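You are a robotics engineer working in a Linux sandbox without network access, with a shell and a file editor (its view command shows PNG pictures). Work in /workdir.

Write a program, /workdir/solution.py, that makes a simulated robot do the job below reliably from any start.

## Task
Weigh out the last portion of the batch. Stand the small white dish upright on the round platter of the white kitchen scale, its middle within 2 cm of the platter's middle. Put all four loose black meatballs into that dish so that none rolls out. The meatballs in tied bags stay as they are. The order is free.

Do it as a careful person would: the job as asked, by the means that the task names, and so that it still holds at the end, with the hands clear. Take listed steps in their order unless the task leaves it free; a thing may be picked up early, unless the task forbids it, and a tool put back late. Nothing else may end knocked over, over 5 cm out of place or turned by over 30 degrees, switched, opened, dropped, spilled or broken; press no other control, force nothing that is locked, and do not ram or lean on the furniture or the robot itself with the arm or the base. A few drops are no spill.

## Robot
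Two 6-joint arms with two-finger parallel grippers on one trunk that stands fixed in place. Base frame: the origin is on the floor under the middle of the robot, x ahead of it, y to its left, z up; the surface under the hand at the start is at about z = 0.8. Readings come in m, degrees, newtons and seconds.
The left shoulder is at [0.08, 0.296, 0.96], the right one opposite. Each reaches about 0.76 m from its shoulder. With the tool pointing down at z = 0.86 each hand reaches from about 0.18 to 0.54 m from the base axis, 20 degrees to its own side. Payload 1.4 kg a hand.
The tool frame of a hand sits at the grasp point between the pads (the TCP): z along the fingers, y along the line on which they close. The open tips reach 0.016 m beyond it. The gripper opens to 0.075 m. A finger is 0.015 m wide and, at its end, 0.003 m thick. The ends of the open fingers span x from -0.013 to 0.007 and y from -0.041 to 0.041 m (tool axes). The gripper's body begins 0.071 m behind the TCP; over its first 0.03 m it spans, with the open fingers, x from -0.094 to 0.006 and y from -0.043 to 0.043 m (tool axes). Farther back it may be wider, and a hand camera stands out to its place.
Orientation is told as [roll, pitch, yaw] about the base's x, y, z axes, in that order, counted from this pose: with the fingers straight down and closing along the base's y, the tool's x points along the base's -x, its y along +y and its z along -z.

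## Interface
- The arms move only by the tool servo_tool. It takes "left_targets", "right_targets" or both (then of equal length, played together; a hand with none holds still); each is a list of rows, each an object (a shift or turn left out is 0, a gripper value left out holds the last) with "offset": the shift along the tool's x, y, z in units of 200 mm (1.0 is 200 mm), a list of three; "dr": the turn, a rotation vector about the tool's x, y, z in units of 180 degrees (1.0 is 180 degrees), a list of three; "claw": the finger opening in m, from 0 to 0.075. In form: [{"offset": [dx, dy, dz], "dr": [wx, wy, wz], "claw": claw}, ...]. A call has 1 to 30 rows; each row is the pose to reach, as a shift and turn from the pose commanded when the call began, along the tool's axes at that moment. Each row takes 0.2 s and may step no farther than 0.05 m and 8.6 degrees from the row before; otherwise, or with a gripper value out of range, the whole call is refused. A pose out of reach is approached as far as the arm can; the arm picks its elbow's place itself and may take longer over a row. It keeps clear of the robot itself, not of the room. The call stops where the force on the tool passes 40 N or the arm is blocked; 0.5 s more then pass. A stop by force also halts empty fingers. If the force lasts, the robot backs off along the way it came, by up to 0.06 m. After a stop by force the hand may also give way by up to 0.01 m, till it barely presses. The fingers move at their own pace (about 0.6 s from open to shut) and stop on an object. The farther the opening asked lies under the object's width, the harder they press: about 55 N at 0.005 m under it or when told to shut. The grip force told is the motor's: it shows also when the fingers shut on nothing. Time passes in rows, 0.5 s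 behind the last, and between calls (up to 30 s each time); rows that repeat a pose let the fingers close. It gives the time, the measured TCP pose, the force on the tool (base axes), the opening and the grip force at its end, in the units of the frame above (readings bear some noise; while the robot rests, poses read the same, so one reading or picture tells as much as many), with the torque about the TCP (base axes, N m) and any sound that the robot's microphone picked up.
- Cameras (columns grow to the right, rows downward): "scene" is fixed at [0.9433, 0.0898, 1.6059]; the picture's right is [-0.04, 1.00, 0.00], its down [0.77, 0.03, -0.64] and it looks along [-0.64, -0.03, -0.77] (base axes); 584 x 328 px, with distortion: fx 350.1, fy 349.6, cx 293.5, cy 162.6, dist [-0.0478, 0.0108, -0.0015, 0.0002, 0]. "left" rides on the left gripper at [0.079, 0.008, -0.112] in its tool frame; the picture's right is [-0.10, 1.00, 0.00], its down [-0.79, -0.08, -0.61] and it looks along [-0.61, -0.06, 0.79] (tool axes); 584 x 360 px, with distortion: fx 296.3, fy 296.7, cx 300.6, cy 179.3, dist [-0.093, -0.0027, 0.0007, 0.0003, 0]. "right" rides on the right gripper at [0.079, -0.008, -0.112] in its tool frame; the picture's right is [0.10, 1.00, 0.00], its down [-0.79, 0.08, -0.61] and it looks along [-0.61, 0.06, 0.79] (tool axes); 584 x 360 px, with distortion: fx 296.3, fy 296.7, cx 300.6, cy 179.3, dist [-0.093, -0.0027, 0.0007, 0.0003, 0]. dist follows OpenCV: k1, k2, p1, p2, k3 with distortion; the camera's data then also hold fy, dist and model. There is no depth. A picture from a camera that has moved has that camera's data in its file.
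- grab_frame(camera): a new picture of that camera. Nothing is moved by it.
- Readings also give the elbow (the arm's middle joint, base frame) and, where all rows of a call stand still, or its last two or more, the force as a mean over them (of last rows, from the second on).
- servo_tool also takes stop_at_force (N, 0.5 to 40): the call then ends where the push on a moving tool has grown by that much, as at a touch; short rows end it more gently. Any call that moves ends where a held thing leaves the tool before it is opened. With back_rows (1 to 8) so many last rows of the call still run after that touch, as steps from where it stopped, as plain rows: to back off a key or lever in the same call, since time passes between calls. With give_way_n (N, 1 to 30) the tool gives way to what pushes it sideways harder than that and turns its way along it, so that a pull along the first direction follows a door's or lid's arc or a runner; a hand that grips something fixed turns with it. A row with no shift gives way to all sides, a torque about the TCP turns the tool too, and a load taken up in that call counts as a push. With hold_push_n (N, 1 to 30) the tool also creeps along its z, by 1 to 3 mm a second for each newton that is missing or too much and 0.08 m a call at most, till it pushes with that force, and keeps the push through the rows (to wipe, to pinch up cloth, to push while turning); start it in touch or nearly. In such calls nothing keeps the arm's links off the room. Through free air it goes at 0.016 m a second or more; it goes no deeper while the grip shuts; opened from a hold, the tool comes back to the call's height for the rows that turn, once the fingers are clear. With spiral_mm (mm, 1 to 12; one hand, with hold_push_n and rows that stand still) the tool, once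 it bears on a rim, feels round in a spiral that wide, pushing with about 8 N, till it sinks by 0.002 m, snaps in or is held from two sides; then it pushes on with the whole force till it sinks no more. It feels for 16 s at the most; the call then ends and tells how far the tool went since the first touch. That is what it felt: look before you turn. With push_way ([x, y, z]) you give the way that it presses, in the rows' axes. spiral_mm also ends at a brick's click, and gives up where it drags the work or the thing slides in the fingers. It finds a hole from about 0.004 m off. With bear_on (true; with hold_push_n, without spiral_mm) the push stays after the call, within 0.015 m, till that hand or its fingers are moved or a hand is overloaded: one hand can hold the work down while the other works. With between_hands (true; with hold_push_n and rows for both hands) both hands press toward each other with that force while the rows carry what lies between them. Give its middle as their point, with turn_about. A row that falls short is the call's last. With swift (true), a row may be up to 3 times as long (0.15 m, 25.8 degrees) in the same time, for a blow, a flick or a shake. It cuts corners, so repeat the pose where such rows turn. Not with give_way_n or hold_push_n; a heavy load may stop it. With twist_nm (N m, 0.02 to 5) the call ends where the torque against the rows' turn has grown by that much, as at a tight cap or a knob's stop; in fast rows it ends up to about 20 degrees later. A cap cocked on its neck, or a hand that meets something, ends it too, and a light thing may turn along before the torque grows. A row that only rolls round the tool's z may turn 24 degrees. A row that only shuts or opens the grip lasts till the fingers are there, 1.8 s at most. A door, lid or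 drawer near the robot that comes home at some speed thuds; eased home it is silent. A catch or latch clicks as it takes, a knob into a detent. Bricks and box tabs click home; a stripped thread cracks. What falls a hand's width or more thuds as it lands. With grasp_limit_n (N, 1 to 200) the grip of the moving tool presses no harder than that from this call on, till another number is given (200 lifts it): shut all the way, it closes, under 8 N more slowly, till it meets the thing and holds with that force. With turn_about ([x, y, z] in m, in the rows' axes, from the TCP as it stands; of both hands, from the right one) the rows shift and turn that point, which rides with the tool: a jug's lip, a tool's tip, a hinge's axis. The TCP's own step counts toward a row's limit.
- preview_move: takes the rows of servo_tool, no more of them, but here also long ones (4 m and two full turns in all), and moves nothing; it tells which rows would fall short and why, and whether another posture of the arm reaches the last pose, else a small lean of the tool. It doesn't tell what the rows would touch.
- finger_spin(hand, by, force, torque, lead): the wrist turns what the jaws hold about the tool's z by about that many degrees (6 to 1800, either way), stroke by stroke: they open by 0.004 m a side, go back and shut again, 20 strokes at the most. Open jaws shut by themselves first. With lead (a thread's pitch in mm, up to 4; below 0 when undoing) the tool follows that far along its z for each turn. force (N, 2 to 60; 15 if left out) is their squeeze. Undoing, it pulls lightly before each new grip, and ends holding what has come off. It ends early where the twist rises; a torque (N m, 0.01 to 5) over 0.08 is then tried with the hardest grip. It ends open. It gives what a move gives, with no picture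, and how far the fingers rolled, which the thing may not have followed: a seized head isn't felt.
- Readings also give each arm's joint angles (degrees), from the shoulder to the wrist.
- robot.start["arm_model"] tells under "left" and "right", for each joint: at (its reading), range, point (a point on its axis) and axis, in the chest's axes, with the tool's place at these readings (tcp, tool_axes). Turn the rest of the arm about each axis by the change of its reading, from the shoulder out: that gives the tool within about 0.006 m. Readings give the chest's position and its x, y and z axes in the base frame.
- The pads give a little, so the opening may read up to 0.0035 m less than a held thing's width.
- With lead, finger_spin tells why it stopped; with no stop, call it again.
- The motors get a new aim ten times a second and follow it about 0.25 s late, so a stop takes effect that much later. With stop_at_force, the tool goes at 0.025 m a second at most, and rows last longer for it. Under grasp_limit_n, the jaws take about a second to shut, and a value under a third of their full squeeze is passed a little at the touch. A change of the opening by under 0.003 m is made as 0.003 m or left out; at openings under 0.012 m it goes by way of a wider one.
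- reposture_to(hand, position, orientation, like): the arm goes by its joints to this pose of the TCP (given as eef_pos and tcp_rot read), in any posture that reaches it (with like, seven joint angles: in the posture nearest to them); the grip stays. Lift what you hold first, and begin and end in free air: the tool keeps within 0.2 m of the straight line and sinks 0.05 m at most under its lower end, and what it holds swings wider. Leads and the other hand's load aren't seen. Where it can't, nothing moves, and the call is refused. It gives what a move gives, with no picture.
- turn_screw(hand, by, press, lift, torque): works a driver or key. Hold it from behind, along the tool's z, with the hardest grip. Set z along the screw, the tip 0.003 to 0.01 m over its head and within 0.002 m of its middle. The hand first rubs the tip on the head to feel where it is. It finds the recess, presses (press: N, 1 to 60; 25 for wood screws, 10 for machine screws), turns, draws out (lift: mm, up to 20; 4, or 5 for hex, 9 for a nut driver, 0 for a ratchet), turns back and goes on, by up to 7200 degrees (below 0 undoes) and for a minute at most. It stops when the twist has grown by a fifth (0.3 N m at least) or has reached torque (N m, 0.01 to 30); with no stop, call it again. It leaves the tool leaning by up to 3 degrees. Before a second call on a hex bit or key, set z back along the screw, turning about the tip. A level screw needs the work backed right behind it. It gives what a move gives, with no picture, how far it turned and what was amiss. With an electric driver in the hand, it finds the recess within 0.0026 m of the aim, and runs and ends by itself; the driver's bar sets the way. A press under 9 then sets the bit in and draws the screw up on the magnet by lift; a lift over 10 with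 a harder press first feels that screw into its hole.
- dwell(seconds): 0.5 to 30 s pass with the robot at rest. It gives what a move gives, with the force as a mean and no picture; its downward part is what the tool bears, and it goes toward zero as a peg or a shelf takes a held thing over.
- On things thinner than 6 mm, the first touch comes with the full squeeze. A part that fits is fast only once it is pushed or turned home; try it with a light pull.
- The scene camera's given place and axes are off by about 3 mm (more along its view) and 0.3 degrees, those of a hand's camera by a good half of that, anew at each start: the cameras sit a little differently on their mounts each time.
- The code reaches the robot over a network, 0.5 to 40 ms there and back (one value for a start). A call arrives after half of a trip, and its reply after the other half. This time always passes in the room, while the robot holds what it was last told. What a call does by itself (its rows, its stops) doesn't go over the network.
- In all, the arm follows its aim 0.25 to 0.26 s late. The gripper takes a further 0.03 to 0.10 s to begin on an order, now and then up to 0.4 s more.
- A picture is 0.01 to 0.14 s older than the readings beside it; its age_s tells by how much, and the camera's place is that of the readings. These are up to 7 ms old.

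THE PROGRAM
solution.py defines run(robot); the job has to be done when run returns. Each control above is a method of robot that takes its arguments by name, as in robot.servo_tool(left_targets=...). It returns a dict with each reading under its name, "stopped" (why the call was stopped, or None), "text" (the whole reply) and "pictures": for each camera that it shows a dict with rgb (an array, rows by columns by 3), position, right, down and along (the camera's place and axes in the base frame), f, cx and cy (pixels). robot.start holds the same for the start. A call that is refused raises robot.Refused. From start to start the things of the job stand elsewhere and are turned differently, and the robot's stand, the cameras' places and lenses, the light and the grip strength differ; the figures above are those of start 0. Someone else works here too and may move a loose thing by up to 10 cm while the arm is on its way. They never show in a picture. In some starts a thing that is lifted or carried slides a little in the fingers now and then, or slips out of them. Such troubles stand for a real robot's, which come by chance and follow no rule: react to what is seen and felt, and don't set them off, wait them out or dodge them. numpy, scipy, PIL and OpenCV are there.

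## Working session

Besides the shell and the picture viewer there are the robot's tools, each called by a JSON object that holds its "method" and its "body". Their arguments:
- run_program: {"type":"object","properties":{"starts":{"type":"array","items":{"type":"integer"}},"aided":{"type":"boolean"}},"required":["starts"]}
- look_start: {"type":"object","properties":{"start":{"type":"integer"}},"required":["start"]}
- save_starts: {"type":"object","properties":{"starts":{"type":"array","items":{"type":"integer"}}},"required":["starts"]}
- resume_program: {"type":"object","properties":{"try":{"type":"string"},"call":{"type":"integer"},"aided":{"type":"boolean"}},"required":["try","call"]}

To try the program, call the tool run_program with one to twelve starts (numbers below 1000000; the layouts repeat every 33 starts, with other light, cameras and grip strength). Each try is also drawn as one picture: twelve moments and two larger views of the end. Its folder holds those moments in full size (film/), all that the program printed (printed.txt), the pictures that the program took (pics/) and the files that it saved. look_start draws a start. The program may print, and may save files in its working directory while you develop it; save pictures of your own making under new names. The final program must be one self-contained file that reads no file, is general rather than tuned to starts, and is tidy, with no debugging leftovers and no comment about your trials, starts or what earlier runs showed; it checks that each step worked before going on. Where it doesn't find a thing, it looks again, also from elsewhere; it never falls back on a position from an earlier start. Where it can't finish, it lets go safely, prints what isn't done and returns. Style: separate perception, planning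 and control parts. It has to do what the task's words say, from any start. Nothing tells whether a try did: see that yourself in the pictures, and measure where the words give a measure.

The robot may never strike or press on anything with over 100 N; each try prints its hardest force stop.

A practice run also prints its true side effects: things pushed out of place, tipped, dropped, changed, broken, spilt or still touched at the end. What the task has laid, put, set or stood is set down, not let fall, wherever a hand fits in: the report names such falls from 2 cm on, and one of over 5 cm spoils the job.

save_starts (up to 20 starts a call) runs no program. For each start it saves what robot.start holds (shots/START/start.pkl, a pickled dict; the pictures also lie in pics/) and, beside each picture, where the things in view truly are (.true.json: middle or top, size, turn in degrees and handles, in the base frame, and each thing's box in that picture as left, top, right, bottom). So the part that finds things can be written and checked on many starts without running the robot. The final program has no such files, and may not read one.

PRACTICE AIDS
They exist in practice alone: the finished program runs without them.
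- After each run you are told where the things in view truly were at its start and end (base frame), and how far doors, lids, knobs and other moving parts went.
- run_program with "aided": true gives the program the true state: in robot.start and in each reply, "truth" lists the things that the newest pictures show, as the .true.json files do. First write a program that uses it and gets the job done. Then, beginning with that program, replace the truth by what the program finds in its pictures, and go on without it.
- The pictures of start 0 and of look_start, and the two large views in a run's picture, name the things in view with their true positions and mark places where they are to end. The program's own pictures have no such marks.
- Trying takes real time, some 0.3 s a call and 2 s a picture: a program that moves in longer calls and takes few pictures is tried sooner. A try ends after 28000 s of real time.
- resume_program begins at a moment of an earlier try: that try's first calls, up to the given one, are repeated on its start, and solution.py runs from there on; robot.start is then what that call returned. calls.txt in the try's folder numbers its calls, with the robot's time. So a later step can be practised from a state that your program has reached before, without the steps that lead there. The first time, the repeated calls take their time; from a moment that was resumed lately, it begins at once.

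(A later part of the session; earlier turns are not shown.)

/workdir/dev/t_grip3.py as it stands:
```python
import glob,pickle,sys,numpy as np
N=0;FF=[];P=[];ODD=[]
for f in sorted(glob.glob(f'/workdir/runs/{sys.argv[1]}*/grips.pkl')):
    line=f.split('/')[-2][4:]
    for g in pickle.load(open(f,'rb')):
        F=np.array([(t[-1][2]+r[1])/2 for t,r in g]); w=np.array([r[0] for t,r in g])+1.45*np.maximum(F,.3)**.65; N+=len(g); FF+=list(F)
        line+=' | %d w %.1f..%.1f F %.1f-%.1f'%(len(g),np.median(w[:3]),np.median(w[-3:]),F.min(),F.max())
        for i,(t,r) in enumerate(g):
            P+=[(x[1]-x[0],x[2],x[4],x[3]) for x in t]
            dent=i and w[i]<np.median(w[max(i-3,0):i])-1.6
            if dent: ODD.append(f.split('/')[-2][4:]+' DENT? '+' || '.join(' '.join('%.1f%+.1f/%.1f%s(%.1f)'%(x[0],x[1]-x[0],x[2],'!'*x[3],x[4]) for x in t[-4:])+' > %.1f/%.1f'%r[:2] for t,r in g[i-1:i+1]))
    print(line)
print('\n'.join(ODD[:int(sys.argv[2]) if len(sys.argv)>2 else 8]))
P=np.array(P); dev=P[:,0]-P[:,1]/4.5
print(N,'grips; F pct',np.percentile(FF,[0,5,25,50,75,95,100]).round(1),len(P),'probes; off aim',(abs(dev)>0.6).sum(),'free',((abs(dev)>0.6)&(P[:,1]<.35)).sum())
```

```bash
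cd /workdir/dev; python3 t_grip3.py 051 | cut -c1-260
```

```text
start14 | 22 w 27.2..26.9 F 2.0-4.0 | 22 w 24.7..24.3 F 1.8-4.6 | 22 w 24.7..25.0 F 2.0-3.9 | 22 w 24.6..24.6 F 2.1-3.9
start17 | 22 w 24.2..24.5 F 2.0-3.3 | 22 w 24.5..24.2 F 1.6-3.8 | 22 w 27.9..27.3 F 2.0-3.6 | 22 w 24.6..24.5 F 1.9-4.0
start23 | 6 w 24.3..20.2 F 1.9-3.1 | 22 w 25.1..24.3 F 1.8-4.8 | 22 w 27.7..26.0 F 2.0-6.0 | 9 w 24.3..19.6 F 1.1-3.8
start5 | 22 w 25.4..25.1 F 1.9-3.9 | 5 w 29.0..24.2 F 1.1-3.6 | 22 w 25.7..25.6 F 1.7-3.8 | 22 w 25.1..25.3 F 1.1-4.3
start23 DENT? 27.8+0.0/0.0(0.7) 25.8+0.0/0.0(0.7) 23.8+0.2/0.8(0.8) 22.0+0.4/2.0!(1.1) > 22.4/1.8 || 22.4+0.2/1.3!(1.1) 20.8+0.0/0.0!(0.8) 18.8+0.2/1.0!(1.0) 17.0+0.6/2.0(0.9) > 17.6/2.1
start23 DENT? 22.4+0.2/1.3!(1.1) 20.8+0.0/0.0!(0.8) 18.8+0.2/1.0!(1.0) 17.0+0.6/2.0(0.9) > 17.6/2.1 || 22.4-0.0/0.0(1.1) 20.4+0.0/0.1(0.7) 18.4+0.2/1.1!(1.0) 16.6+0.6/2.9(1.0) > 17.2/3.3
start23 DENT? 28.2+0.2/0.1(0.7) 26.2+0.2/0.2(0.7) 24.4-1.6/2.1(0.8) > 25.6/0.0 || 20.4-0.2/0.0!(0.9) 18.4+1.6/0.1(1.7) 18.0+0.2/1.1!(1.0) 16.2+0.6/2.9(0.7) > 16.8/2.7
start23 DENT? 20.4-0.2/0.0!(0.9) 18.4+1.6/0.1(1.7) 18.0+0.2/1.1!(1.0) 16.2+0.6/2.9(0.7) > 16.8/2.7 || 22.8+0.0/0.1(1.0) 20.8+0.0/0.1(1.0) 18.8+0.0/0.9(0.9) 16.8+0.4/2.3(0.9) > 17.2/1.6
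start5 DENT? 27.6+0.2/0.9!(0.9) 25.8+0.5/2.4!(1.1) > 26.3/2.7 || 28.2+0.4/1.0(0.7) 26.5+0.4/1.8!(1.0) 25.0+0.0/0.0!(0.8) 23.2-1.4/2.2(0.7) > 24.7/0.0
start5 DENT? 28.2+0.4/1.0(0.7) 26.5+0.4/1.8!(1.0) 25.0+0.0/0.0!(0.8) 23.2-1.4/2.2(0.7) > 24.7/0.0 || 25.7+0.0/0.1(0.7) 23.8+0.0/0.3(1.0) 21.8+0.4/1.5!(0.9) 20.2+0.7/3.5(0.7) > 20.9/3.7
start5 DENT? 25.7+0.0/0.1(0.7) 23.8+0.0/0.3(1.0) 21.8+0.4/1.5!(0.9) 20.2+0.7/3.5(0.7) > 20.9/3.7 || 25.0+0.9/0.1(0.9) 23.9+0.1/0.9(0.7) 22.0+0.3/1.6!(1.0) 20.3+0.7/3.3(1.0) > 21.0/3.5
306 grips; F pct [1.  1.9 2.2 2.5 3.1 3.8 6. ] 1266 probes; off aim 92 free 44
```

```bash
cd /workdir/dev && ls && cat build.sh && wc -l src/*.py && cat src/a_base.py src/e_control.py
```

```text
an10.py
an4.py
an5.py
an6.py
an7.py
an8.py
an9.py
ba.pkl
ba.py
build.sh
cam.py
common.py
debug_tail.py
e1.py
e2.py
e3.py
e4.py
e5.py
e6.py
e7.py
errfit.py
g1.py
g2.py
g3.py
kin.py
mini.py
mot.py
plot.py
prep.pkl
prep.py
show.py
src
src_bak_045
src_v1
src_v2
t_balls.py
t_box.py
t_box2.py
t_dish.py
t_disp.py
t_final.py
t_g2.py
t_grip.py
t_grip2.py
t_grip3.py
t_hist.py
t_inn.py
t_plan.py
t_poll.py
t_refit.py
t_search.py
t_serve.py
t_tilt.py
t_tour.py
v1.py
x_axes.py
x_grip.py
#!/bin/bash
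cd /workdir/dev
python3 - "$@" <<'P'
import sys,glob
parts=[open(f).read().strip('\n') for f in sorted(glob.glob('src/*.py'))]
s='\n\n\n'.join(parts)+'\n'
if 'final' not in sys.argv: s+=open('debug_tail.py').read()
for extra in sys.argv[1:]:
    if extra.endswith('.py'): s+=open(extra).read()
compile(s,'solution.py','exec'); open('../solution.py','w').write(s); print(len(s.split('\n')),'lines')
P
  209 src/a_base.py
  339 src/b_perception.py
  184 src/c_eyes.py
  210 src/d_planning.py
   74 src/e_control.py
  304 src/f_job.py
 1320 total
"""Stand the small dish on the scale's platter and set the four loose meatballs into it.

The left arm does the job and the right arm stays out of its way. The parts are:
  models      the shapes of the things and of the hand, and the arm's kinematics
  perception  finds the things in pictures and learns how far the arm's readings are off
  planning    picks reachable grips and paths that keep clear of the things
  control     moves an arm through the play of its joints
  job         looks, does the next step, checks it, and repeats
Lengths are in metres, joint angles in degrees, and places in the base frame.
"""
import copy
import itertools
from collections import namedtuple

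import cv2
import numpy as np
from scipy import fft
from scipy.spatial.transform import Rotation

# ======================================================================== models

TABLE = 0.8
UP = np.array([0.0, 0.0, 1.0])
DOWN_POSE = np.diag([-1.0, 1.0, -1.0])
WORK_AREA = ((0.18, 0.98), (-0.45, 0.44))
SIDE_LIMIT, SIDE_HEIGHT = 0.4, 0.94
PARKING = np.array([0.27, -0.4, 1.0])
NO_POINTS = np.zeros((0, 3))
SHOULDER = np.eye(6)[1]

BALL_COUNT = 4
BALL_RADIUS = 0.013
DISH_RADIUS, DISH_HEIGHT = 0.042, 0.03
DISH_WALL, DISH_FLOOR = 0.0025, 0.008
DISH_SECTION = np.array([(0, 0.0068), (0.0285, 0.0068), (0.0358, 0.0145), (0.0392, 0.022), (0.0408, 0.029)])
PLATTER_RADIUS, PLATTER_HEIGHT = 0.0697, 0.0378
SCALE_BOX, SCALE_OFFSET, SCALE_HEIGHT = (0.114, 0.08, 0.02), -0.035, 0.032
TRAY_BOX, TRAY_OPENING, TRAY_HEIGHT = (0.1628, 0.1113, 0.0415), (0.1502, 0.0977, 0.029), 0.048
TRAY_SECTION = np.array([(0, 0.046), (0.002, 0.0485), (0.014, 0.0485), (0.024, 0.005), (0.028, 0.0)])
TRAY_FLOOR = 0.0015

# A finger in the tool frame: z, x of its far edge, thickness. Its near face is flat.
FINGER = np.array([(0.016, -0.005, 0.0025), (0.0, -0.017, 0.0045), (-0.012, -0.026, 0.0065),
                   (-0.03, -0.039, 0.014), (-0.05, -0.062, 0.022), (-0.064, -0.094, 0.023)])
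FINGER_FACE = 0.0065
FULLY_OPEN = 0.075

# Where a ball's centre and the dish's rim lie in the tool frame when they are held. The dish is
# pinched by the thin top of its wall alone, since the wall thickens to a wedge farther down.
BALL_GRIP, RIM_GRIP = np.array([-0.002, 0.0, 0.009]), np.array([-0.002, 0.0, 0.006])
RIM_POINT, RIM_SLOPE = np.array([DISH_RADIUS - DISH_WALL / 2, 0.0, DISH_HEIGHT]), 10.0


def unit(v):
    return v / np.maximum(np.linalg.norm(v, axis=-1, keepdims=True), 1e-12)


def turn(rotvec):
    """Rotation matrices of rotation vectors in degrees."""
    rotvec = np.asarray(rotvec, float)
    matrices = Rotation.from_rotvec(np.radians(rotvec).reshape(-1, 3)).as_matrix()
    return matrices.reshape(rotvec.shape[:-1] + (3, 3))


def turn_about(axis, degrees):
    return turn(np.asarray(degrees, float)[..., None] * np.eye(3)[axis])


def rotvec_of(matrix):
    """Rotation vectors in radians."""
    return Rotation.from_matrix(matrix.reshape(-1, 3, 3)).as_rotvec().reshape(matrix.shape[:-1])


def tool_axes(heading, pitch, lean=0.0):
    """The tool's axes with the fingers swung forward by pitch and sideways by lean."""
    return turn_about(2, heading) @ turn_about(0, lean) @ turn_about(1, -np.asarray(pitch)) @ DOWN_POSE


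def axes_of(pose):
    """A thing's pose is x, y, z of its foot, its tilt about x and y, and its yaw."""
    return turn([pose[3], pose[4], 0.0]) @ turn_about(2, pose[5])


def to_base(pose, points):
    return points @ axes_of(pose).T + pose[:3]


def to_local(pose, points):
    return (points - pose[:3]) @ axes_of(pose)


def standing(x, y, z=TABLE, yaw=0.0):
    return np.array([x, y, z, 0.0, 0.0, yaw])


def box_distance(xy, box):
    """Signed distance from a rounded rectangle given as half length, half width, corner radius."""
    d = np.abs(xy[..., :2]) - (np.array(box[:2]) - box[2])
    return np.linalg.norm(np.maximum(d, 0), axis=-1) + np.minimum(d.max(-1), 0) - box[2]


def section_distance(a, b, section):
    """Distance of the points (a, b) from a polyline."""
    best = np.full(np.shape(a), np.inf)
    for start, step in zip(section[:-1], np.diff(section, axis=0)):
        da, db = a - start[0], b - start[1]
        t = np.clip((da * step[0] + db * step[1]) / (step @ step), 0, 1)
        best = np.minimum(best, np.hypot(da - t * step[0], db - t * step[1]))
    return best


def finger_points(opening, levels):
    """Points on both fingers in the tool frame, as [finger, level, point, xyz]."""
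    far = np.interp(-levels, -FINGER[:, 0], FINGER[:, 1])
    thick = np.interp(-levels, -FINGER[:, 0], FINGER[:, 2])
    across = np.array([0, 0.5, 1, 0, 0.5, 1])
    outer = np.array([0, 0, 0, 1, 1, 0.8])
    x = FINGER_FACE + (far - FINGER_FACE)[:, None] * across
    y = opening / 2 + thick[:, None] * outer
    finger = np.stack([x, y, np.broadcast_to(levels[:, None], x.shape)], -1)
    return np.stack([finger, finger * [1, -1, 1]])


def hand_points(opening):
    """Points on the fingers, the gripper's body and the camera with its stalk, in the tool frame."""
    body = [(x, y, z) for x in (-0.094, -0.044, 0.0065) for y in np.linspace(-0.055, 0.055, 7)
            for z in (-0.07, -0.09)]
    stalk = [(x, 0.005, -0.125) for x in np.linspace(-0.01, 0.07, 7)]
    camera = [(0.086 + x, 0.009 + y, -0.121 + z) for x in (-0.015, 0, 0.015) for y in (-0.015, 0.015)
              for z in (-0.015, 0, 0.015)]
    fingers = finger_points(opening, np.linspace(0.016, -0.064, 15)).reshape(-1, 3)
    return np.vstack([fingers, body, stalk, camera])


def arm_parts(kinematics, joints, opening):
    """The links, the gripper and the fingers of an arm, each as points of a convex body."""
    tcp, tool, _, knuckles = kinematics.chain(joints)
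    corners = np.vstack([np.eye(3), -np.eye(3)])
    links = [np.vstack([a + 0.06 * corners, b + 0.06 * corners]) for a, b in zip(knuckles[:-1], knuckles[1:])]
    return links + [hand_points(opening) @ tool.T + tcp]


class Kinematics:
    """An arm as its readings tell it. Every method takes one set of joint angles or a batch."""

    ELBOW_LEAST = 27.0
    HOME = np.array([0.0, 27.0, 93.0, 60.0, 90.0, 0.0])

    def __init__(self, start, hand):
        model = start['arm_model'][hand]
        chest, origin = np.array(start['chest axes'], float).T, np.array(start['chest position'])
        self.used = [i for i, axis in enumerate(model['axis']) if any(axis)]
        self.at = np.array(model['at'])[self.used]
        self.points = np.array(model['point'])[self.used] @ chest.T + origin
        self.axes = unit(np.array(model['axis'])[self.used] @ chest.T)
        self.tcp = chest @ np.array(model['tcp']) + origin
        self.tool = Rotation.from_matrix(chest @ np.array(model['tool_axes']).T).as_matrix()
        self.low, self.high = (np.array(model['range'], float)[self.used] + [4.0, -4.0]).T
        self.low[2] = self.ELBOW_LEAST

    def chain(self, q):
        """The TCP, the tool's axes, and each joint's axis and point."""
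        turns = turn((q - self.at)[..., None] * self.axes)
        rot, shift, axes, points = np.eye(3), np.zeros(q.shape[:-1] + (3,)), [], []
        for i, point in enumerate(self.points):
            points.append(rot @ point + shift)
            rot = rot @ turns[..., i, :, :]
            shift = points[-1] - rot @ point
            axes.append(rot @ self.axes[i])
        return rot @ self.tcp + shift, rot @ self.tool, np.stack(axes, -2), np.stack(points, -2)

    def forward(self, q):
        return self.chain(q)[:2]

    def inverse(self, position, axes, seed=None):
        """Joint angles for tool poses, and whether each pose is within reach."""
        q = np.broadcast_to(self.HOME if seed is None else seed, np.shape(position)[:-1] + (6,)).copy()
        for _ in range(40):
            tcp, tool, joint_axes, joint_points = self.chain(q)
            error = np.concatenate([position - tcp, 0.2 * rotvec_of(axes @ np.swapaxes(tool, -1, -2))], -1)
            reached = np.linalg.norm(error, axis=-1) < 2e-4
            if reached.all():
                break
            rows = np.concatenate([np.cross(joint_axes, tcp[..., None, :] - joint_points), 0.2 * joint_axes], -1)
            normal = rows @ np.swapaxes(rows, -1, -2) + 1e-5 * np.eye(6)
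            step = np.degrees(np.linalg.solve(normal, rows @ error[..., None])[..., 0])
            step /= np.maximum(1, np.abs(step).max(-1, keepdims=True) / 20)
            q = np.clip(q + step, self.low, self.high)
        return q, reached

    def at_ease(self, q):
        """Whether joint angles leave some travel for corrections."""
        margin = np.array([3.0, 3.0, 9.0, 3.0, 3.0, 6.0])
        return np.all((q > self.low + margin) & (q < self.high - margin), -1)

    def corrected(self, offsets, shift, twist):
        """The arm with offsets on its joints' readings, a shift of the whole and a twist of the tool."""
        arm = copy.copy(self)
        arm.at = self.at - offsets
        shift = shift + self.forward(self.HOME)[0] - arm.forward(self.HOME)[0]
        arm.points, arm.tcp, arm.tool = self.points + shift, self.tcp + shift, self.tool @ turn(twist)
        return arm

    def heading(self, position):
        """The direction from the shoulder to a place."""
        d = np.asarray(position) - self.points[0]
        return np.degrees(np.arctan2(d[..., 1], d[..., 0]))


# ======================================================================= control

class Arm:
    """Moves an arm along joint paths.

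    A joint trails its command by its play, so the command leads the aim by that much; at a reversal
    the lead changes over gradually. What the joints still miss their aim by is learned as a bias,
    which holds through short moves.
    """

    PLAY = np.array([0.18, 0.78, 0.27, 0.35, 0.25, 0.27])
    LEAD_RATE = np.array([4.0, 2.0, 1.5, 1.5, 4.0, 4.0])
    BIAS_GAIN = 0.65

    def __init__(self, robot, hand):
        self.robot, self.hand = robot, hand
        self.kinematics = Kinematics(robot.start, hand)
        self.read(robot.start)
        self.start_afresh()

    def start_afresh(self):
        self.aim, self.lead, self.bias = self.joints, np.zeros(6), np.zeros(6)

    def read(self, reply):
        self.joints = np.array(reply[f'{self.hand}_joint angles'])[self.kinematics.used]
        self.opening = reply[f'{self.hand}_opening']

    def send(self, rows, **options):
        try:
            reply = self.robot.servo_tool(**{f'{self.hand}_targets': rows}, **options)
        except self.robot.Refused as refusal:
            raise Setback(f'a move was refused ({refusal})') from refusal
        self.read(reply)
        if reply['stopped'] or 'out of reach' in reply['text']:
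            self.start_afresh()
            raise (Slip if 'left the tool' in reply['text'] else Setback)(reply['stopped'] or 'a row was out of reach')
        return reply

    def rows_along(self, commands, step):
        """Commands at even steps along these, the first and the last included."""
        tcps, axes = self.kinematics.forward(commands)
        turned = np.degrees(np.linalg.norm(rotvec_of(axes[1:] @ np.swapaxes(axes[:-1], 1, 2)), axis=1))
        lengths = np.maximum(np.linalg.norm(np.diff(tcps, axis=0), axis=1) / step, turned / 5.5)
        marks = np.append(0, np.cumsum(lengths + 1e-6))
        times = np.append(np.linspace(0, marks[-1], int(marks[-1]) + 2), marks[-1])
        return np.stack([np.interp(times, marks, column) for column in commands.T], -1)

    def follow(self, path, step, blocked=False):
        """Go along a joint path in rows no longer than step. A miss that came from being blocked fades out."""
        kept = np.clip(1.5 - np.abs(path - self.joints).max(1, keepdims=True) / 16, 0, 1)
        if blocked:
            kept *= np.linspace(0.8, 0, len(path))[:, None]
        biases = kept * (self.bias + self.BIAS_GAIN * (self.aim - self.bias - self.joints))
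        commands = [self.aim + self.lead]
        for aim, share in itertools.product(path + biases, (0.25, 1.0)):
            change = share * (aim - self.aim)
            self.aim, self.lead = self.aim + change, np.clip(self.lead + self.LEAD_RATE * change, -self.PLAY, self.PLAY)
            commands.append(self.aim + self.lead)
        self.bias = biases[-1]
        rows = self.rows_along(np.array(commands), step)
        for first in range(0, len(rows) - 1, 30):
            tcps, axes = self.kinematics.forward(rows[first:first + 31])
            self.send([{'offset': (shift / 0.2).tolist(), 'dr': (twist / np.pi).tolist()}
                       for shift, twist in zip((tcps[1:] - tcps[0]) @ axes[0], rotvec_of(axes[0].T @ axes[1:]))])
        if np.linalg.norm(np.subtract(*self.kinematics.forward(np.array([path[-1], self.joints]))[0])) > 0.025:
            raise Setback('the hand did not arrive')

    def set_fingers(self, opening):
        self.send([{'claw': float(opening)}] * 2)

    def shut(self, force):
        """Close the fingers on a thing with no more than this force, and let them settle."""
        self.send([{'claw': 0.0}], grasp_limit_n=force)
        self.read(self.robot.dwell(seconds=0.7))
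```

```bash
cd /workdir/dev && cat src/f_job.py
```

```text
# =========================================================================== job

# A thing in the fingers: its points, its origin and its upright in the tool frame, and where it was taken.
Load = namedtuple('Load', 'name points origin upright home')


class Job:
    """Looks, does the next step, checks it, and repeats."""

    STEP_LIMIT = 20
    DISH_FORCE, BALL_FORCE = 30, 1

    def __init__(self, robot):
        self.arm, self.other_arm = Arm(robot, 'left'), Arm(robot, 'right')
        self.eyes = Eyes(robot, self.arm, self.other_arm)
        self.load = None
        self.loose, self.served = [], NO_POINTS
        self.delivered = self.setbacks = 0

    @property
    def estimate(self):
        return self.eyes.estimate

    def planner(self, without=()):
        balls = [*self.loose, *to_base(self.estimate['dish'], self.served)]
        if self.holds('dish'):
            balls, without = self.loose, ['dish']
        return Planner(self.estimate.arm(), self.arm.joints, Obstacles(self.estimate, balls, without))

    def tool(self):
        return self.estimate.arm().forward(self.arm.joints)

    def holds(self, name):
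        return self.load is not None and self.load.name == name

    # ---- moves

    def travel(self, goal):
        points = np.vstack([hand_points(self.arm.opening), self.load.points if self.load else NO_POINTS])
        self.arm.follow(self.planner().transit(goal, points), 0.016 if self.load else 0.028)

    def hover(self, thing, grip):
        self.travel(self.planner().joints_at(thing + grip.offset + grip.retreat, grip.axes))

    def slide(self, thing, grip, share):
        """Go along the grip's approach till that share of it is left."""
        self.arm.follow(self.planner().line(thing + grip.offset + share * grip.retreat), 0.008)

    def land(self, thing, grip):
        """Go to the end of the grip's approach without pushing on against anything; give what is still missing."""
        for share in (0.009 / np.linalg.norm(grip.retreat), 0, 0):
            self.slide(thing, grip, share)
            miss = np.linalg.norm(thing + grip.offset + share * grip.retreat - self.tool()[0])
            if miss > 0.008 or (share == 0 and miss < 0.003):
                break
        return np.linalg.norm(thing + grip.offset - self.tool()[0])

    def rise(self, height, way=UP, blocked=False):
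        self.arm.follow(self.planner().rise(height * way), 0.01, blocked)

    def open_to(self, opening):
        if abs(opening - self.arm.opening) > 0.003:
            self.arm.set_fingers(opening)

    def park_other_arm(self):
        planner = Planner(self.other_arm.kinematics, self.other_arm.joints, Obstacles(self.estimate))
        lifted = planner.rise(max(PARKING[2] - planner.tcp[2], 0.01) * UP)
        self.other_arm.follow(np.array([*lifted, planner.joints_at(PARKING, tool_axes(-25, 0))]), 0.03)

    # ---- looking

    def lookouts(self):
        yield np.array([0.36, 0.15, TABLE]), 0.22
        for name, along, distance in (('dish', 0, 0.1), ('tray', -0.09, 0.15)):
            if name in self.estimate.known:
                yield to_base(self.estimate[name], np.array([along, 0, 0.02])), distance
        for x, y in ((0.45, -0.08), (0.3, 0.34), (0.3, 0.0), (0.5, 0.3)):
            yield np.array([x, y, TABLE]), 0.22

    def survey(self):
        """Look from one place after another till the things are found, and a loose ball if one is left."""
        self.estimate.known.discard('ball')
        counted = False
        for place, distance in self.lookouts():
            self.travel(self.planner().lookout(place, distance))
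            self.open_to(FULLY_OPEN)
            sights = [self.eyes.look(camera, search=True) for camera in ('scene', 'left')]
            if not self.estimate.known >= {'scale', 'tray', 'dish'}:
                continue
            self.loose = self.eyes.balls(sights, 'tray')
            if not counted:
                self.served, counted = self.eyes.balls_in_dish(sights[0], BALL_COUNT - len(self.loose)), True
            if not self.loose and min(len(self.served), self.delivered) < BALL_COUNT:
                self.loose = self.eyes.balls(sights, 'elsewhere')
                if not self.loose:
                    continue
            return
        if not counted:
            raise Setback('the scale, the tray or the dish is not to be seen')

    def confirm(self, name):
        """Look again, and give up the step if the thing is in sight and isn't where it was."""
        missed = False
        for camera in ('left', 'scene'):
            sight = self.eyes.look(camera, hidden=self.load.points if self.holds('ball') else NO_POINTS)
            if name in sight.seen:
                return
            missed |= name in sight.missed
        if missed:
            raise Setback(f'the {name} is not where it was')

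    def platter(self):
        return to_base(self.estimate['scale'], PLATTER_HEIGHT * UP)

    def dish_is_placed(self, slack):
        offset = self.estimate['dish'][:3] - self.platter()
        return np.linalg.norm(offset[:2]) < slack and abs(offset[2]) < 0.01

    # ---- taking a thing

    def reach_for(self, name, plan):
        """Bring the open fingers round a thing, and look at it twice on the way."""
        grip = plan()
        self.open_to(grip.opening)
        self.hover(self.estimate[name][:3], grip)
        self.confirm(name)
        grip = plan()
        self.open_to(grip.opening)
        self.hover(self.estimate[name][:3], grip)
        self.slide(self.estimate[name][:3], grip, 0.42)
        self.confirm(name)
        if self.land(self.estimate[name][:3], grip) > 0.006:
            raise Setback(f'something is in the way of the fingers at the {name}')
        return grip

    def note_load(self, name, points, home):
        """Note how a thing with these points of its own lies in the fingers."""
        (tcp, axes), pose = self.tool(), self.estimate[name]
        self.load = Load(name, (to_base(pose, points) - tcp) @ axes, (pose[:3] - tcp) @ axes, axes_of(pose)[:, 2] @ axes, home)

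    def load_origin(self):
        tcp, axes = self.tool()
        return tcp + axes @ self.load.origin

    def let_go(self, opening):
        self.load = None
        self.arm.set_fingers(opening)

    # ---- the dish

    def take_dish(self):
        grip = self.reach_for('dish', lambda: self.planner(['dish']).take_dish(self.estimate['dish'], self.platter()))
        self.arm.shut(self.DISH_FORCE)
        if self.arm.opening > 0.0065:
            self.arm.set_fingers(0.018)
            self.slide(self.estimate['dish'][:3], grip, 0.06)
            self.arm.shut(self.DISH_FORCE)
        self.note_load('dish', dish_points(), self.estimate['dish'][:3])
        self.rise(0.025)
        self.measure_dish_in_hand()

    def measure_dish_in_hand(self):
        tilt = np.cross(UP, self.tool()[1] @ self.load.upright)
        tilt = unit(tilt) * np.degrees(np.arcsin(np.linalg.norm(tilt)))
        self.estimate.place('dish', np.array([*self.load_origin(), *tilt[:2], 0]), Estimate.IN_HAND)
        sight = self.eyes.look('left')
        if 'dish' not in sight.seen:
            raise Setback('the dish is not seen in the fingers')
        self.note_load('dish', dish_points(), self.load.home)

    def stand_dish(self, goal):
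        """Stand the held dish on the goal, which is asked for anew after each look."""
        self.hover(goal(), self.planner().set_dish(goal(), self.estimate['dish']))
        self.measure_dish_in_hand()
        grip = self.planner().set_dish(goal(), self.estimate['dish'])
        self.hover(goal(), grip)
        self.slide(goal(), grip, 0.4)
        if self.land(goal(), grip) > 0.012:
            raise Setback('something is in the way of the dish')
        self.estimate.place('dish', standing(*self.load_origin()[:2], goal()[2]))
        self.let_go(grip.opening)
        self.rise(0.045, -grip.axes[:, 2])

    # ---- the balls

    def take_ball(self):
        self.estimate.place('ball', standing(*self.loose.pop(self.setbacks % len(self.loose))))
        self.reach_for('ball', lambda: self.planner().take_ball(self.estimate['ball'][:3]))
        self.arm.shut(self.BALL_FORCE)
        self.estimate.known.discard('ball')
        self.note_load('ball', ball_points(), self.estimate['ball'][:3])
        self.load = self.load._replace(origin=self.load.origin * [1, 0, 1])
        self.check_ball_in_hand()
        self.rise(0.055)
        self.check_ball_in_hand()

    def check_ball_in_hand(self):
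        if not 0.014 < self.arm.opening < 0.033:
            raise Slip('no meatball is in the fingers')

    def serve_ball(self):
        grip = self.planner().serve_ball(self.estimate['dish'], self.served[:3], self.load.origin, self.arm.opening)
        self.hover(self.estimate['dish'][:3], grip._replace(retreat=1.3 * grip.retreat))
        for share in (0.5, None):
            self.check_ball_in_hand()
            self.confirm('dish')
            if share:
                self.slide(self.estimate['dish'][:3], grip, share)
        self.land(self.estimate['dish'][:3], grip)
        self.check_ball_in_hand()
        centre = to_local(self.estimate['dish'], self.load_origin())
        if np.linalg.norm(centre[:2]) > DISH_RADIUS - BALL_RADIUS or centre[2] > DISH_HEIGHT + 1.5 * BALL_RADIUS:
            raise Setback('the meatball does not get into the dish')
        self.let_go(grip.opening)
        self.delivered += 1
        self.slide(self.estimate['dish'][:3], grip, 1)

    # ---- setbacks

    def put_back(self):
        """Set the load down where it was taken."""
        home = self.load.home
        if self.holds('dish'):
            self.stand_dish(lambda: home)
            return
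        grip = self.planner().take_ball(home + 0.002 * UP)
        self.hover(home, grip)
        self.slide(home, grip, 0.4)
        self.land(home + 0.002 * UP, grip)
        self.let_go(grip.opening)

    def lower_load(self):
        """Let go of the load as low as it gets where it is."""
        for _ in range(3):
            planner = self.planner()
            points = np.vstack([hand_points(self.arm.opening), self.load.points])
            room = planner.obstacles.room(planner.tcp[None], planner.axes[None], points)[0]
            self.arm.follow(planner.line(planner.tcp - max(room - 0.002, 0) * UP), 0.008)
        self.let_go(self.arm.opening + 0.012)

    def withdraw(self):
        """Take the hand up into free air."""
        if not self.load:
            self.open_to(max(self.arm.opening, 0.02))
        self.rise(np.clip(TABLE + 0.1 - self.tool()[0][2], 0.01, 0.02 if self.holds('dish') else 0.1), blocked=True)

    def attempt(self, step):
        """Do a step, and tell whether it worked."""
        try:
            step()
            return True
        except Setback as setback:
            print(f'Setback: {setback}.')
            if isinstance(setback, Slip):
                self.load = None
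            return False

    def recover(self):
        self.setbacks += 1
        self.attempt(self.withdraw)
        if self.load:
            for step in (self.put_back, self.lower_load, lambda: self.let_go(self.arm.opening + 0.012)):
                if self.load:
                    self.attempt(step)
            self.attempt(self.withdraw)

    # ---- the whole

    def move_dish(self):
        self.take_dish()
        self.stand_dish(self.platter)

    def move_ball(self):
        self.take_ball()
        self.serve_ball()

    def next_step(self):
        if not self.dish_is_placed(0.016 if len(self.served) else 0.011):
            return self.move_dish
        return self.move_ball if self.loose else None

    def report(self):
        undone = []
        if not (self.estimate.known >= {'scale', 'dish'} and self.dish_is_placed(0.02)):
            undone.append("the dish is not seen in the middle of the scale's platter")
        if self.loose or len(self.served) < BALL_COUNT:
            undone.append(f'only {len(self.served)} of the {BALL_COUNT} meatballs are seen in the dish')
        print(f"Not done: {'; '.join(undone)}." if undone else 'Done: the dish stands on the platter with all the meatballs.')

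    def run(self):
        self.attempt(self.park_other_arm)
        for steps_left in range(self.STEP_LIMIT, -1, -1):
            if self.attempt(self.survey):
                step = self.next_step()
                if step is None or not steps_left:
                    break
                if self.attempt(step):
                    continue
            self.recover()
        self.report()


def run(robot):
    Job(robot).run()
```

```bash
cd /workdir/dev && cat src/b_perception.py
```

```text
# ==================================================================== perception

# Edge points of a thing in its own frame. Seen from the camera along a tangent, the right side is
# the darker one where the sign is 1, the lighter one where it is -1, and either where it is 0.
Outline = namedtuple('Outline', 'points tangents signs')


def join(*outlines):
    return Outline(*(np.concatenate(part) for part in zip(*outlines)))


def ring(count):
    angles = (np.arange(count) + 0.5) * 2 * np.pi / count
    return np.stack([np.cos(angles), np.sin(angles), np.zeros(count)], -1)


def circle_outline(radius, z, sign, count):
    return Outline(radius * ring(count) + z * UP, np.cross(UP, ring(count)), np.full(count, sign))


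def line_outline(start, end, sign, count):
    tangent = unit(np.subtract(end, start))
    return Outline(np.linspace(start, end, count), np.tile(tangent, (count, 1)), np.full(count, sign))


def box_outline(box, z, sign, spacing):
    a, b, radius = box[0] - box[2], box[1] - box[2], box[2]
    corners = circle_outline(radius, z, sign, 4 * round(np.pi * radius / 2 / spacing))
    corners.points[:, :2] += np.sign(corners.points[:, :2]) * [a, b]
    sides = [line_outline((s * a, s * box[1], z), (-s * a, s * box[1], z), sign, round(2 * a / spacing))
             for s in (-1, 1)]
    ends = [line_outline((s * box[0], -s * b, z), (s * box[0], s * b, z), sign, round(2 * b / spacing))
            for s in (-1, 1)]
    return join(corners, *sides, *ends)


def key_strip_outline(z=0.0286):
    return join(line_outline((-0.129, -0.07, z), (-0.129, 0.066, z), 1, 36),
                line_outline((-0.1025, -0.07, z), (-0.1025, 0.066, z), -1, 36),
                line_outline((-0.124, 0.003, z), (-0.107, 0.003, z), 1, 8),
                line_outline((-0.124, 0.064, z), (-0.107, 0.064, z), -1, 6),
                line_outline((-0.124, -0.0735, z), (-0.107, -0.0735, z), -1, 8))


def fingertip_outline():
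    """The edges of the open fingers as the hand's camera sees them, in the tool frame."""
    corners = np.array([(0.0065, 0.044, -0.012), (0.0065, 0.04, 0.0145), (0.004, 0.0378, 0.0155),
                        (-0.0065, 0.0375, 0.014), (-0.026, 0.0375, -0.012)])
    return join(*(line_outline(a * (1, side, 1), b * (1, side, 1), -side, count)
                  for side in (1, -1) for a, b, count in zip(corners[:-1], corners[1:], (12, 3, 8, 8))))


OUTLINES = {
    'tray': join(box_outline(TRAY_BOX, 0.046, 1, 0.011), box_outline(TRAY_BOX, 0.046, 0, 0.016),
                 box_outline(TRAY_OPENING, TRAY_HEIGHT, -1, 0.011)),
    'scale': join(circle_outline(PLATTER_RADIUS, PLATTER_HEIGHT, 1, 50), key_strip_outline()),
    'dish': circle_outline(DISH_RADIUS - DISH_WALL / 2, DISH_HEIGHT, 0, 60),
    'ball': circle_outline(BALL_RADIUS, 0.0, -1, 32),
    'fingers': fingertip_outline(),
}
ROUGHNESS = {'tray': 0.0005, 'scale': 0.0005, 'dish': 0.001, 'ball': 0.0012, 'fingers': 0.0002}
RIMS = {'tray': (TRAY_OPENING, 0.013, TRAY_HEIGHT), 'dish': ((DISH_RADIUS - DISH_WALL,) * 3, DISH_WALL, DISH_HEIGHT)}


class View:
    """One picture with its camera. A hand's picture has the arm's joint readings and is placed in the tool frame."""

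    def __init__(self, picture, joints=None):
        self.joints = joints
        self.position = np.array(picture['position'], float)
        self.axes = Rotation.from_matrix(np.array([picture[k] for k in ('right', 'down', 'along')]).T).as_matrix()
        self.focal = np.array([picture['f'], picture.get('fy', picture['f'])])
        self.centre = np.array([picture['cx'], picture['cy']])
        self.dist = np.array(picture.get('dist', np.zeros(5)), float)
        self.light = np.log(picture['rgb'].astype(np.float32).mean(2) + 15)
        self.free = np.zeros(self.light.shape, np.uint8)
        self.free[2:-2, 2:-2] = 1

    def placed(self, position, axes):
        view = copy.copy(self)
        view.position, view.axes = position, axes
        return view

    def project(self, points):
        local = (points - self.position) @ self.axes
        depth = np.maximum(local[..., 2], 1e-4)
        x, y = local[..., 0] / depth, local[..., 1] / depth
        r2 = np.minimum(x * x + y * y, 2.5)
        k1, k2, p1, p2, k3 = self.dist
        gain = 1 + r2 * (k1 + r2 * (k2 + r2 * k3))
        return np.stack([x * gain + 2 * p1 * x * y + p2 * (r2 + 2 * x * x),
                         y * gain + p1 * (r2 + 2 * y * y) + 2 * p2 * x * y], -1) * self.focal + self.centre

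    def scale(self, points):
        """Pixels per metre at these points."""
        return self.focal[0] / np.linalg.norm(points - self.position, axis=-1)

    def facing(self, points):
        """Axes at these points whose z points at the camera."""
        z = unit(self.position - points)
        x = unit(np.cross(z, self.axes[:, 1]))
        return np.stack([x, np.cross(z, x), z], -1)

    def sees(self, points):
        """Whether points fall within the picture and clear of the robot."""
        return sample(self.free, self.project(points), cv2.INTER_NEAREST) > 0

    def cover(self, points, margin):
        """Leave out the part of the picture that a convex body takes up."""
        points = points[(points - self.position) @ self.axes[:, 2] > 0.01]
        if len(points):
            hull = cv2.convexHull(np.clip(self.project(points), -4000, 4000).round().astype(np.int32))
            cv2.fillConvexPoly(self.free, hull, 0)
            cv2.polylines(self.free, [hull], True, 0, 2 * margin)

    def gradient(self, blur):
        smooth = cv2.GaussianBlur(self.light, (0, 0), blur)
        return np.dstack([cv2.Sobel(smooth, -1, 1, 0), cv2.Sobel(smooth, -1, 0, 1)]) * (blur / 8)

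    def flat_slopes(self, grid, faint):
        """Slopes of brightness over a level grid, as complex numbers whose size saturates above faint."""
        flat = cv2.GaussianBlur(sample(self.light, self.project(grid)), (0, 0), 0.8)
        slope = (cv2.Sobel(flat, -1, 0, 1) + 1j * cv2.Sobel(flat, -1, 1, 0)) / 8 * self.sees(grid)
        return (slope / (np.abs(slope) + faint)).astype(np.complex64)


def sample(image, pixels, interpolation=cv2.INTER_LINEAR):
    flat = np.clip(pixels, -9999, 9999).astype(np.float32).reshape(-1, 2)
    padded = np.resize(flat, (len(flat) // 1024 + 1, 1024, 2))
    values = cv2.remap(image, padded, None, interpolation)
    return values.reshape(-1, *image.shape[2:])[:len(flat)].reshape(pixels.shape[:-1] + image.shape[2:])


GRID_STEP = 0.002


def ground_grid(z, area=WORK_AREA):
    x, y = np.meshgrid(np.arange(*area[0], GRID_STEP), np.arange(*area[1], GRID_STEP), indexing='ij')
    return np.stack([x, y, np.full_like(x, z)], -1)


def best_place(grid, scores, foot, yaw=0.0):
    x, y, _ = grid[np.unravel_index(scores.argmax(), scores.shape)]
    return scores.max(), standing(x, y, foot, yaw)


def search_outline(view, name, yaws):
    """The score and the pose of the best fit of an outline anywhere on the table."""
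    points, tangents, signs = OUTLINES[name]
    grid = ground_grid(TABLE)
    size = [cv2.getOptimalDFTSize(n + int(np.linalg.norm(points, axis=1).max() / GRID_STEP)) for n in grid.shape[:2]]
    layers = []
    for z, signed in set(zip(points[:, 2], signs != 0)):
        slopes = view.flat_slopes(grid + z * UP, 0.04)
        field = slopes if signed else slopes ** 2 / (np.abs(slopes) + 1e-6)
        layers.append(((points[:, 2] == z) & ((signs != 0) == signed), fft.fft2(field, size)))
    found = []
    for yaw in yaws:
        rot = turn_about(2, yaw).T
        cells = np.round(points @ rot / GRID_STEP).astype(int)[:, :2]
        lefts = tangents @ rot @ [1j, -1, 0]
        weights = np.where(signs == 0, lefts ** 2, signs * lefts) / len(signs)
        total = 0
        for members, spectrum in layers:
            kernel = np.zeros(size, np.complex64)
            np.add.at(kernel, tuple(cells[members].T), weights[members])
            total = total + spectrum * np.conj(fft.fft2(kernel))
        found.append(best_place(grid, fft.ifft2(total).real[:grid.shape[0], :grid.shape[1]], TABLE, yaw))
    return max(found, key=lambda pair: pair[0])


def search_dish(view, foot, allowed):
    """The score and the pose of the ring of the dish's size whose weaker half is clearest."""
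    grid = ground_grid(foot + DISH_HEIGHT)
    slopes = view.flat_slopes(grid, 0.004)
    votes = []
    for x, y, _ in ring(24):
        across = slopes * np.complex64(x - 1j * y)
        radial = np.abs(across.real) - np.abs(across.imag)
        radii = (DISH_RADIUS + np.array([-0.004, -0.002, 0, 0.002])) / GRID_STEP
        votes.append(np.max([np.roll(radial, (-round(r * x), -round(r * y)), (0, 1)) for r in radii], 0))
    return best_place(grid, np.sort(votes, 0)[:12].mean(0) * allowed(grid), foot)


def edge_strength(slope, signs):
    return np.where(signs == 0, np.abs(slope), -slope * signs)


def nearest_edges(gradient, pixels, normals, signs, reach):
    """How far along its normal the strongest edge within reach lies from each pixel, and how clear it is."""
    offsets = reach[:, None] * np.linspace(-1, 1, 33)
    slopes = sample(gradient, pixels[:, None] + offsets[..., None] * normals[:, None], cv2.INTER_CUBIC)
    strength = edge_strength((slopes * normals[:, None]).sum(-1), signs[:, None])
    best = strength.argmax(1)
    clear = np.tanh(np.maximum(strength.max(1) - 0.005, 0) / 0.02) * (best % 32 > 0)
    return offsets[np.arange(len(best)), best], clear


def align_edges(view, pixels, normals, signs, motions):
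    """The mix of the possible motions of these pixels that lays them best on edges, by random search."""
    random = np.random.default_rng(0)
    _, sizes, ways = np.linalg.svd(np.einsum('nik,ni->nk', motions, normals), full_matrices=False)
    ways = ways[sizes > np.sqrt(len(pixels)) * 0.6]
    motions = (motions @ ways.T).reshape(len(pixels) * 2, len(ways))
    mean, spread = np.zeros(len(ways)), np.eye(len(ways))
    for _ in range(14 if len(ways) else 0):
        mixes = random.multivariate_normal(mean, spread, 1200)
        moves = (mixes @ motions.T).reshape(len(mixes), -1, 2)
        blur = np.clip(0.4 * (moves * normals).sum(-1).std(0).mean(), 1.0, 6.0)
        slopes = sample(view.gradient(blur) * view.free[..., None], pixels + moves)
        strength = np.tanh(edge_strength((slopes * normals).sum(-1), signs) / 0.1) * np.where(signs == 0, 0.7, 1)
        best = mixes[np.argsort((mixes ** 2).sum(1) * 0.7 - strength.sum(1))[:60]]
        mean, spread = best.mean(0), np.atleast_2d(np.cov(best.T)) * 1.3
    return mean @ ways


def spread_of(shift, turned):
    return np.concatenate([np.broadcast_to(shift, 3), np.broadcast_to(turned, 3)])


class Estimate:
    """A Kalman filter over the errors of the arm and the cameras, and over the poses of the things."""

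    ERRORS = {'joints': np.array([0.7, 1.0, 0.8, 3.5, 1.8, 1.8]), 'arm': spread_of(0.004, 0.4),
              'mount': spread_of((0.0015, 0.0015, 0.002), 0.2), 'scene': spread_of((0.003, 0.003, 0.006), 0.3)}
    DRIFT = {'arm': spread_of(0.0016, 0.4), 'scene': spread_of(0.0002, 0.0),
             'dish': spread_of((0.0015, 0.0015, 0.0), 0.0)}
    FRESH = {'tray': spread_of((0.008, 0.008, 0.0005), (0.1, 0.1, 2.5)),
             'scale': spread_of((0.008, 0.008, 0.0005), (0.1, 0.1, 2.5)),
             'dish': spread_of((0.005, 0.005, 0.0007), (0.5, 0.5, 0.0)),
             'ball': spread_of((0.003, 0.003, 0.001), 0.0)}
    IN_HAND = spread_of(0.005, (8.0, 8.0, 0.0))
    ROWS = {name: i for i, name in enumerate([*ERRORS, *FRESH])}

    def __init__(self, kinematics):
        self.kinematics = kinematics
        self.state = np.zeros((len(self.ROWS), 6))
        self.cov = np.diag(np.concatenate([*self.ERRORS.values(), *self.FRESH.values()]) ** 2)
        self.known = set()

    def __getitem__(self, name):
        return self.state[self.ROWS[name]].copy()

    def place(self, name, pose, spread=None):
        """Start anew with a thing at about this pose."""
        block = slice(6 * self.ROWS[name], 6 * self.ROWS[name] + 6)
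        self.state[self.ROWS[name]] = pose
        self.cov[block, :] = self.cov[:, block] = 0
        self.cov[block, block] = np.diag((self.FRESH[name] if spread is None else spread) ** 2)
        self.known.add(name)

    def loosen(self, name, spread):
        block = slice(6 * self.ROWS[name], 6 * self.ROWS[name] + 6)
        self.cov[block, block] += np.diag(spread ** 2)

    def moved(self, step):
        other = copy.copy(self)
        other.state = self.state + step.reshape(-1, 6)
        return other

    def arm(self):
        """The kinematics that tell where the tool truly is."""
        return self.kinematics.corrected(self['joints'], self['arm'][:3], self['arm'][3:])

    def camera(self, view):
        """The view with its camera where it truly is."""
        error = self['scene' if view.joints is None else 'mount']
        position, axes = view.position + view.axes @ error[:3], view.axes @ turn(error[3:])
        if view.joints is not None:
            tcp, tool = self.arm().forward(view.joints)
            position, axes = tcp + tool @ position, tool @ axes
        return view.placed(position, axes)

    def in_sight(self, camera, points):
        """Whether the camera sees these points past the robot and past the rims of the tray and the dish."""
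        visible = camera.sees(points)
        for name in self.known & set(RIMS):
            opening, width, height = RIMS[name]
            local, eye = to_local(self[name], points), to_local(self[name], camera.position)
            at_rim = local + (eye - local) * ((height - local[..., 2:]) / (eye[2] - local[..., 2:]))
            gap = box_distance(at_rim, opening)
            visible &= (local[..., 2] > height - 0.004) | np.where(box_distance(local, opening) < 0, gap < 0, gap > width)
        return visible

    def edges(self, view, names):
        """The camera, and the points and tangents of these things' outlines in the base frame."""
        camera, points, tangents = self.camera(view), [], []
        for name in names:
            if name == 'fingers':
                origin, axes = self.arm().forward(view.joints)
            else:
                origin = self[name][:3]
                axes = camera.facing(origin) if name == 'ball' else axes_of(self[name])
            points.append(OUTLINES[name].points @ axes.T + origin)
            tangents.append(OUTLINES[name].tangents @ axes.T)
        return camera, np.vstack(points), np.vstack(tangents)

    def linearised(self, view, names, root):
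        """The outlines' pixels, their normals, how root's columns move them, their visibility and their scale."""
        camera, points, tangents = self.edges(view, names)
        pixels = camera.project(points)
        normals = unit(camera.project(points + 1e-4 * tangents) - pixels)[:, ::-1] * [-1, 1]
        shifted = [self.moved(0.01 * column).edges(view, names) for column in root.T]
        motions = np.stack([(other.project(moved) - pixels) / 0.01 for other, moved, _ in shifted], -1)
        return pixels, normals, motions, self.in_sight(camera, points), camera.scale(points)

    def fitted(self, view, names):
        """The estimate after this picture, and for each thing in sight the share of its outline that fits."""
        owners = np.concatenate([np.full(len(OUTLINES[name].signs), i) for i, name in enumerate(names)])
        signs = np.concatenate([OUTLINES[name].signs for name in names])
        roughness = np.array([ROUGHNESS[name] for name in names])[owners]
        sizes = np.sqrt(np.diag(self.cov)) + 1e-12
        values, vectors = np.linalg.eigh(self.cov / np.outer(sizes, sizes))
        root = sizes[:, None] * vectors[:, values > 1e-9] * np.sqrt(values[values > 1e-9])
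        count = root.shape[1]
        pixels, normals, motions, visible, _ = self.linearised(view, names, root)
        if not visible.any():
            return self, {}
        mix = np.zeros(count + len(names))
        mix[:count] = align_edges(view, pixels[visible], normals[visible], signs[visible], motions[visible])
        pixels, normals, motions, visible, scale = self.moved(root @ mix[:count]).linearised(view, names, root)
        noise = np.hypot(0.5, roughness * scale)
        swelling = np.eye(len(names))[owners] * noise[:, None] * 0.7
        rows = np.hstack([np.einsum('nik,ni->nk', motions, normals), swelling])
        gradient, origin = view.gradient(0.9), mix.copy()
        for slack in (3.0, 2.0, 1.0, 1.0):
            shift = rows @ (mix - origin)
            offsets, clear = nearest_edges(gradient, pixels + shift[:, None] * normals, normals, signs, slack + 2 * noise)
            target = offsets + rows @ mix
            for _ in range(3):
                misfit = (target - rows @ mix) / noise
                weights = 0.3 * visible * clear / (1 + misfit ** 2) / noise ** 2
                information = np.eye(len(mix)) + rows.T @ (rows * weights[:, None])
                mix = np.linalg.solve(information, rows.T @ (weights * target))
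        result = self.moved(root @ mix[:count])
        result.cov = root @ np.linalg.inv(information)[:count, :count] @ root.T
        fits = clear * (np.abs(misfit) < 1.5)
        return result, {name: fits[visible & (owners == i)].mean() for i, name in enumerate(names)
                        if visible[owners == i].mean() > 0.3}
```

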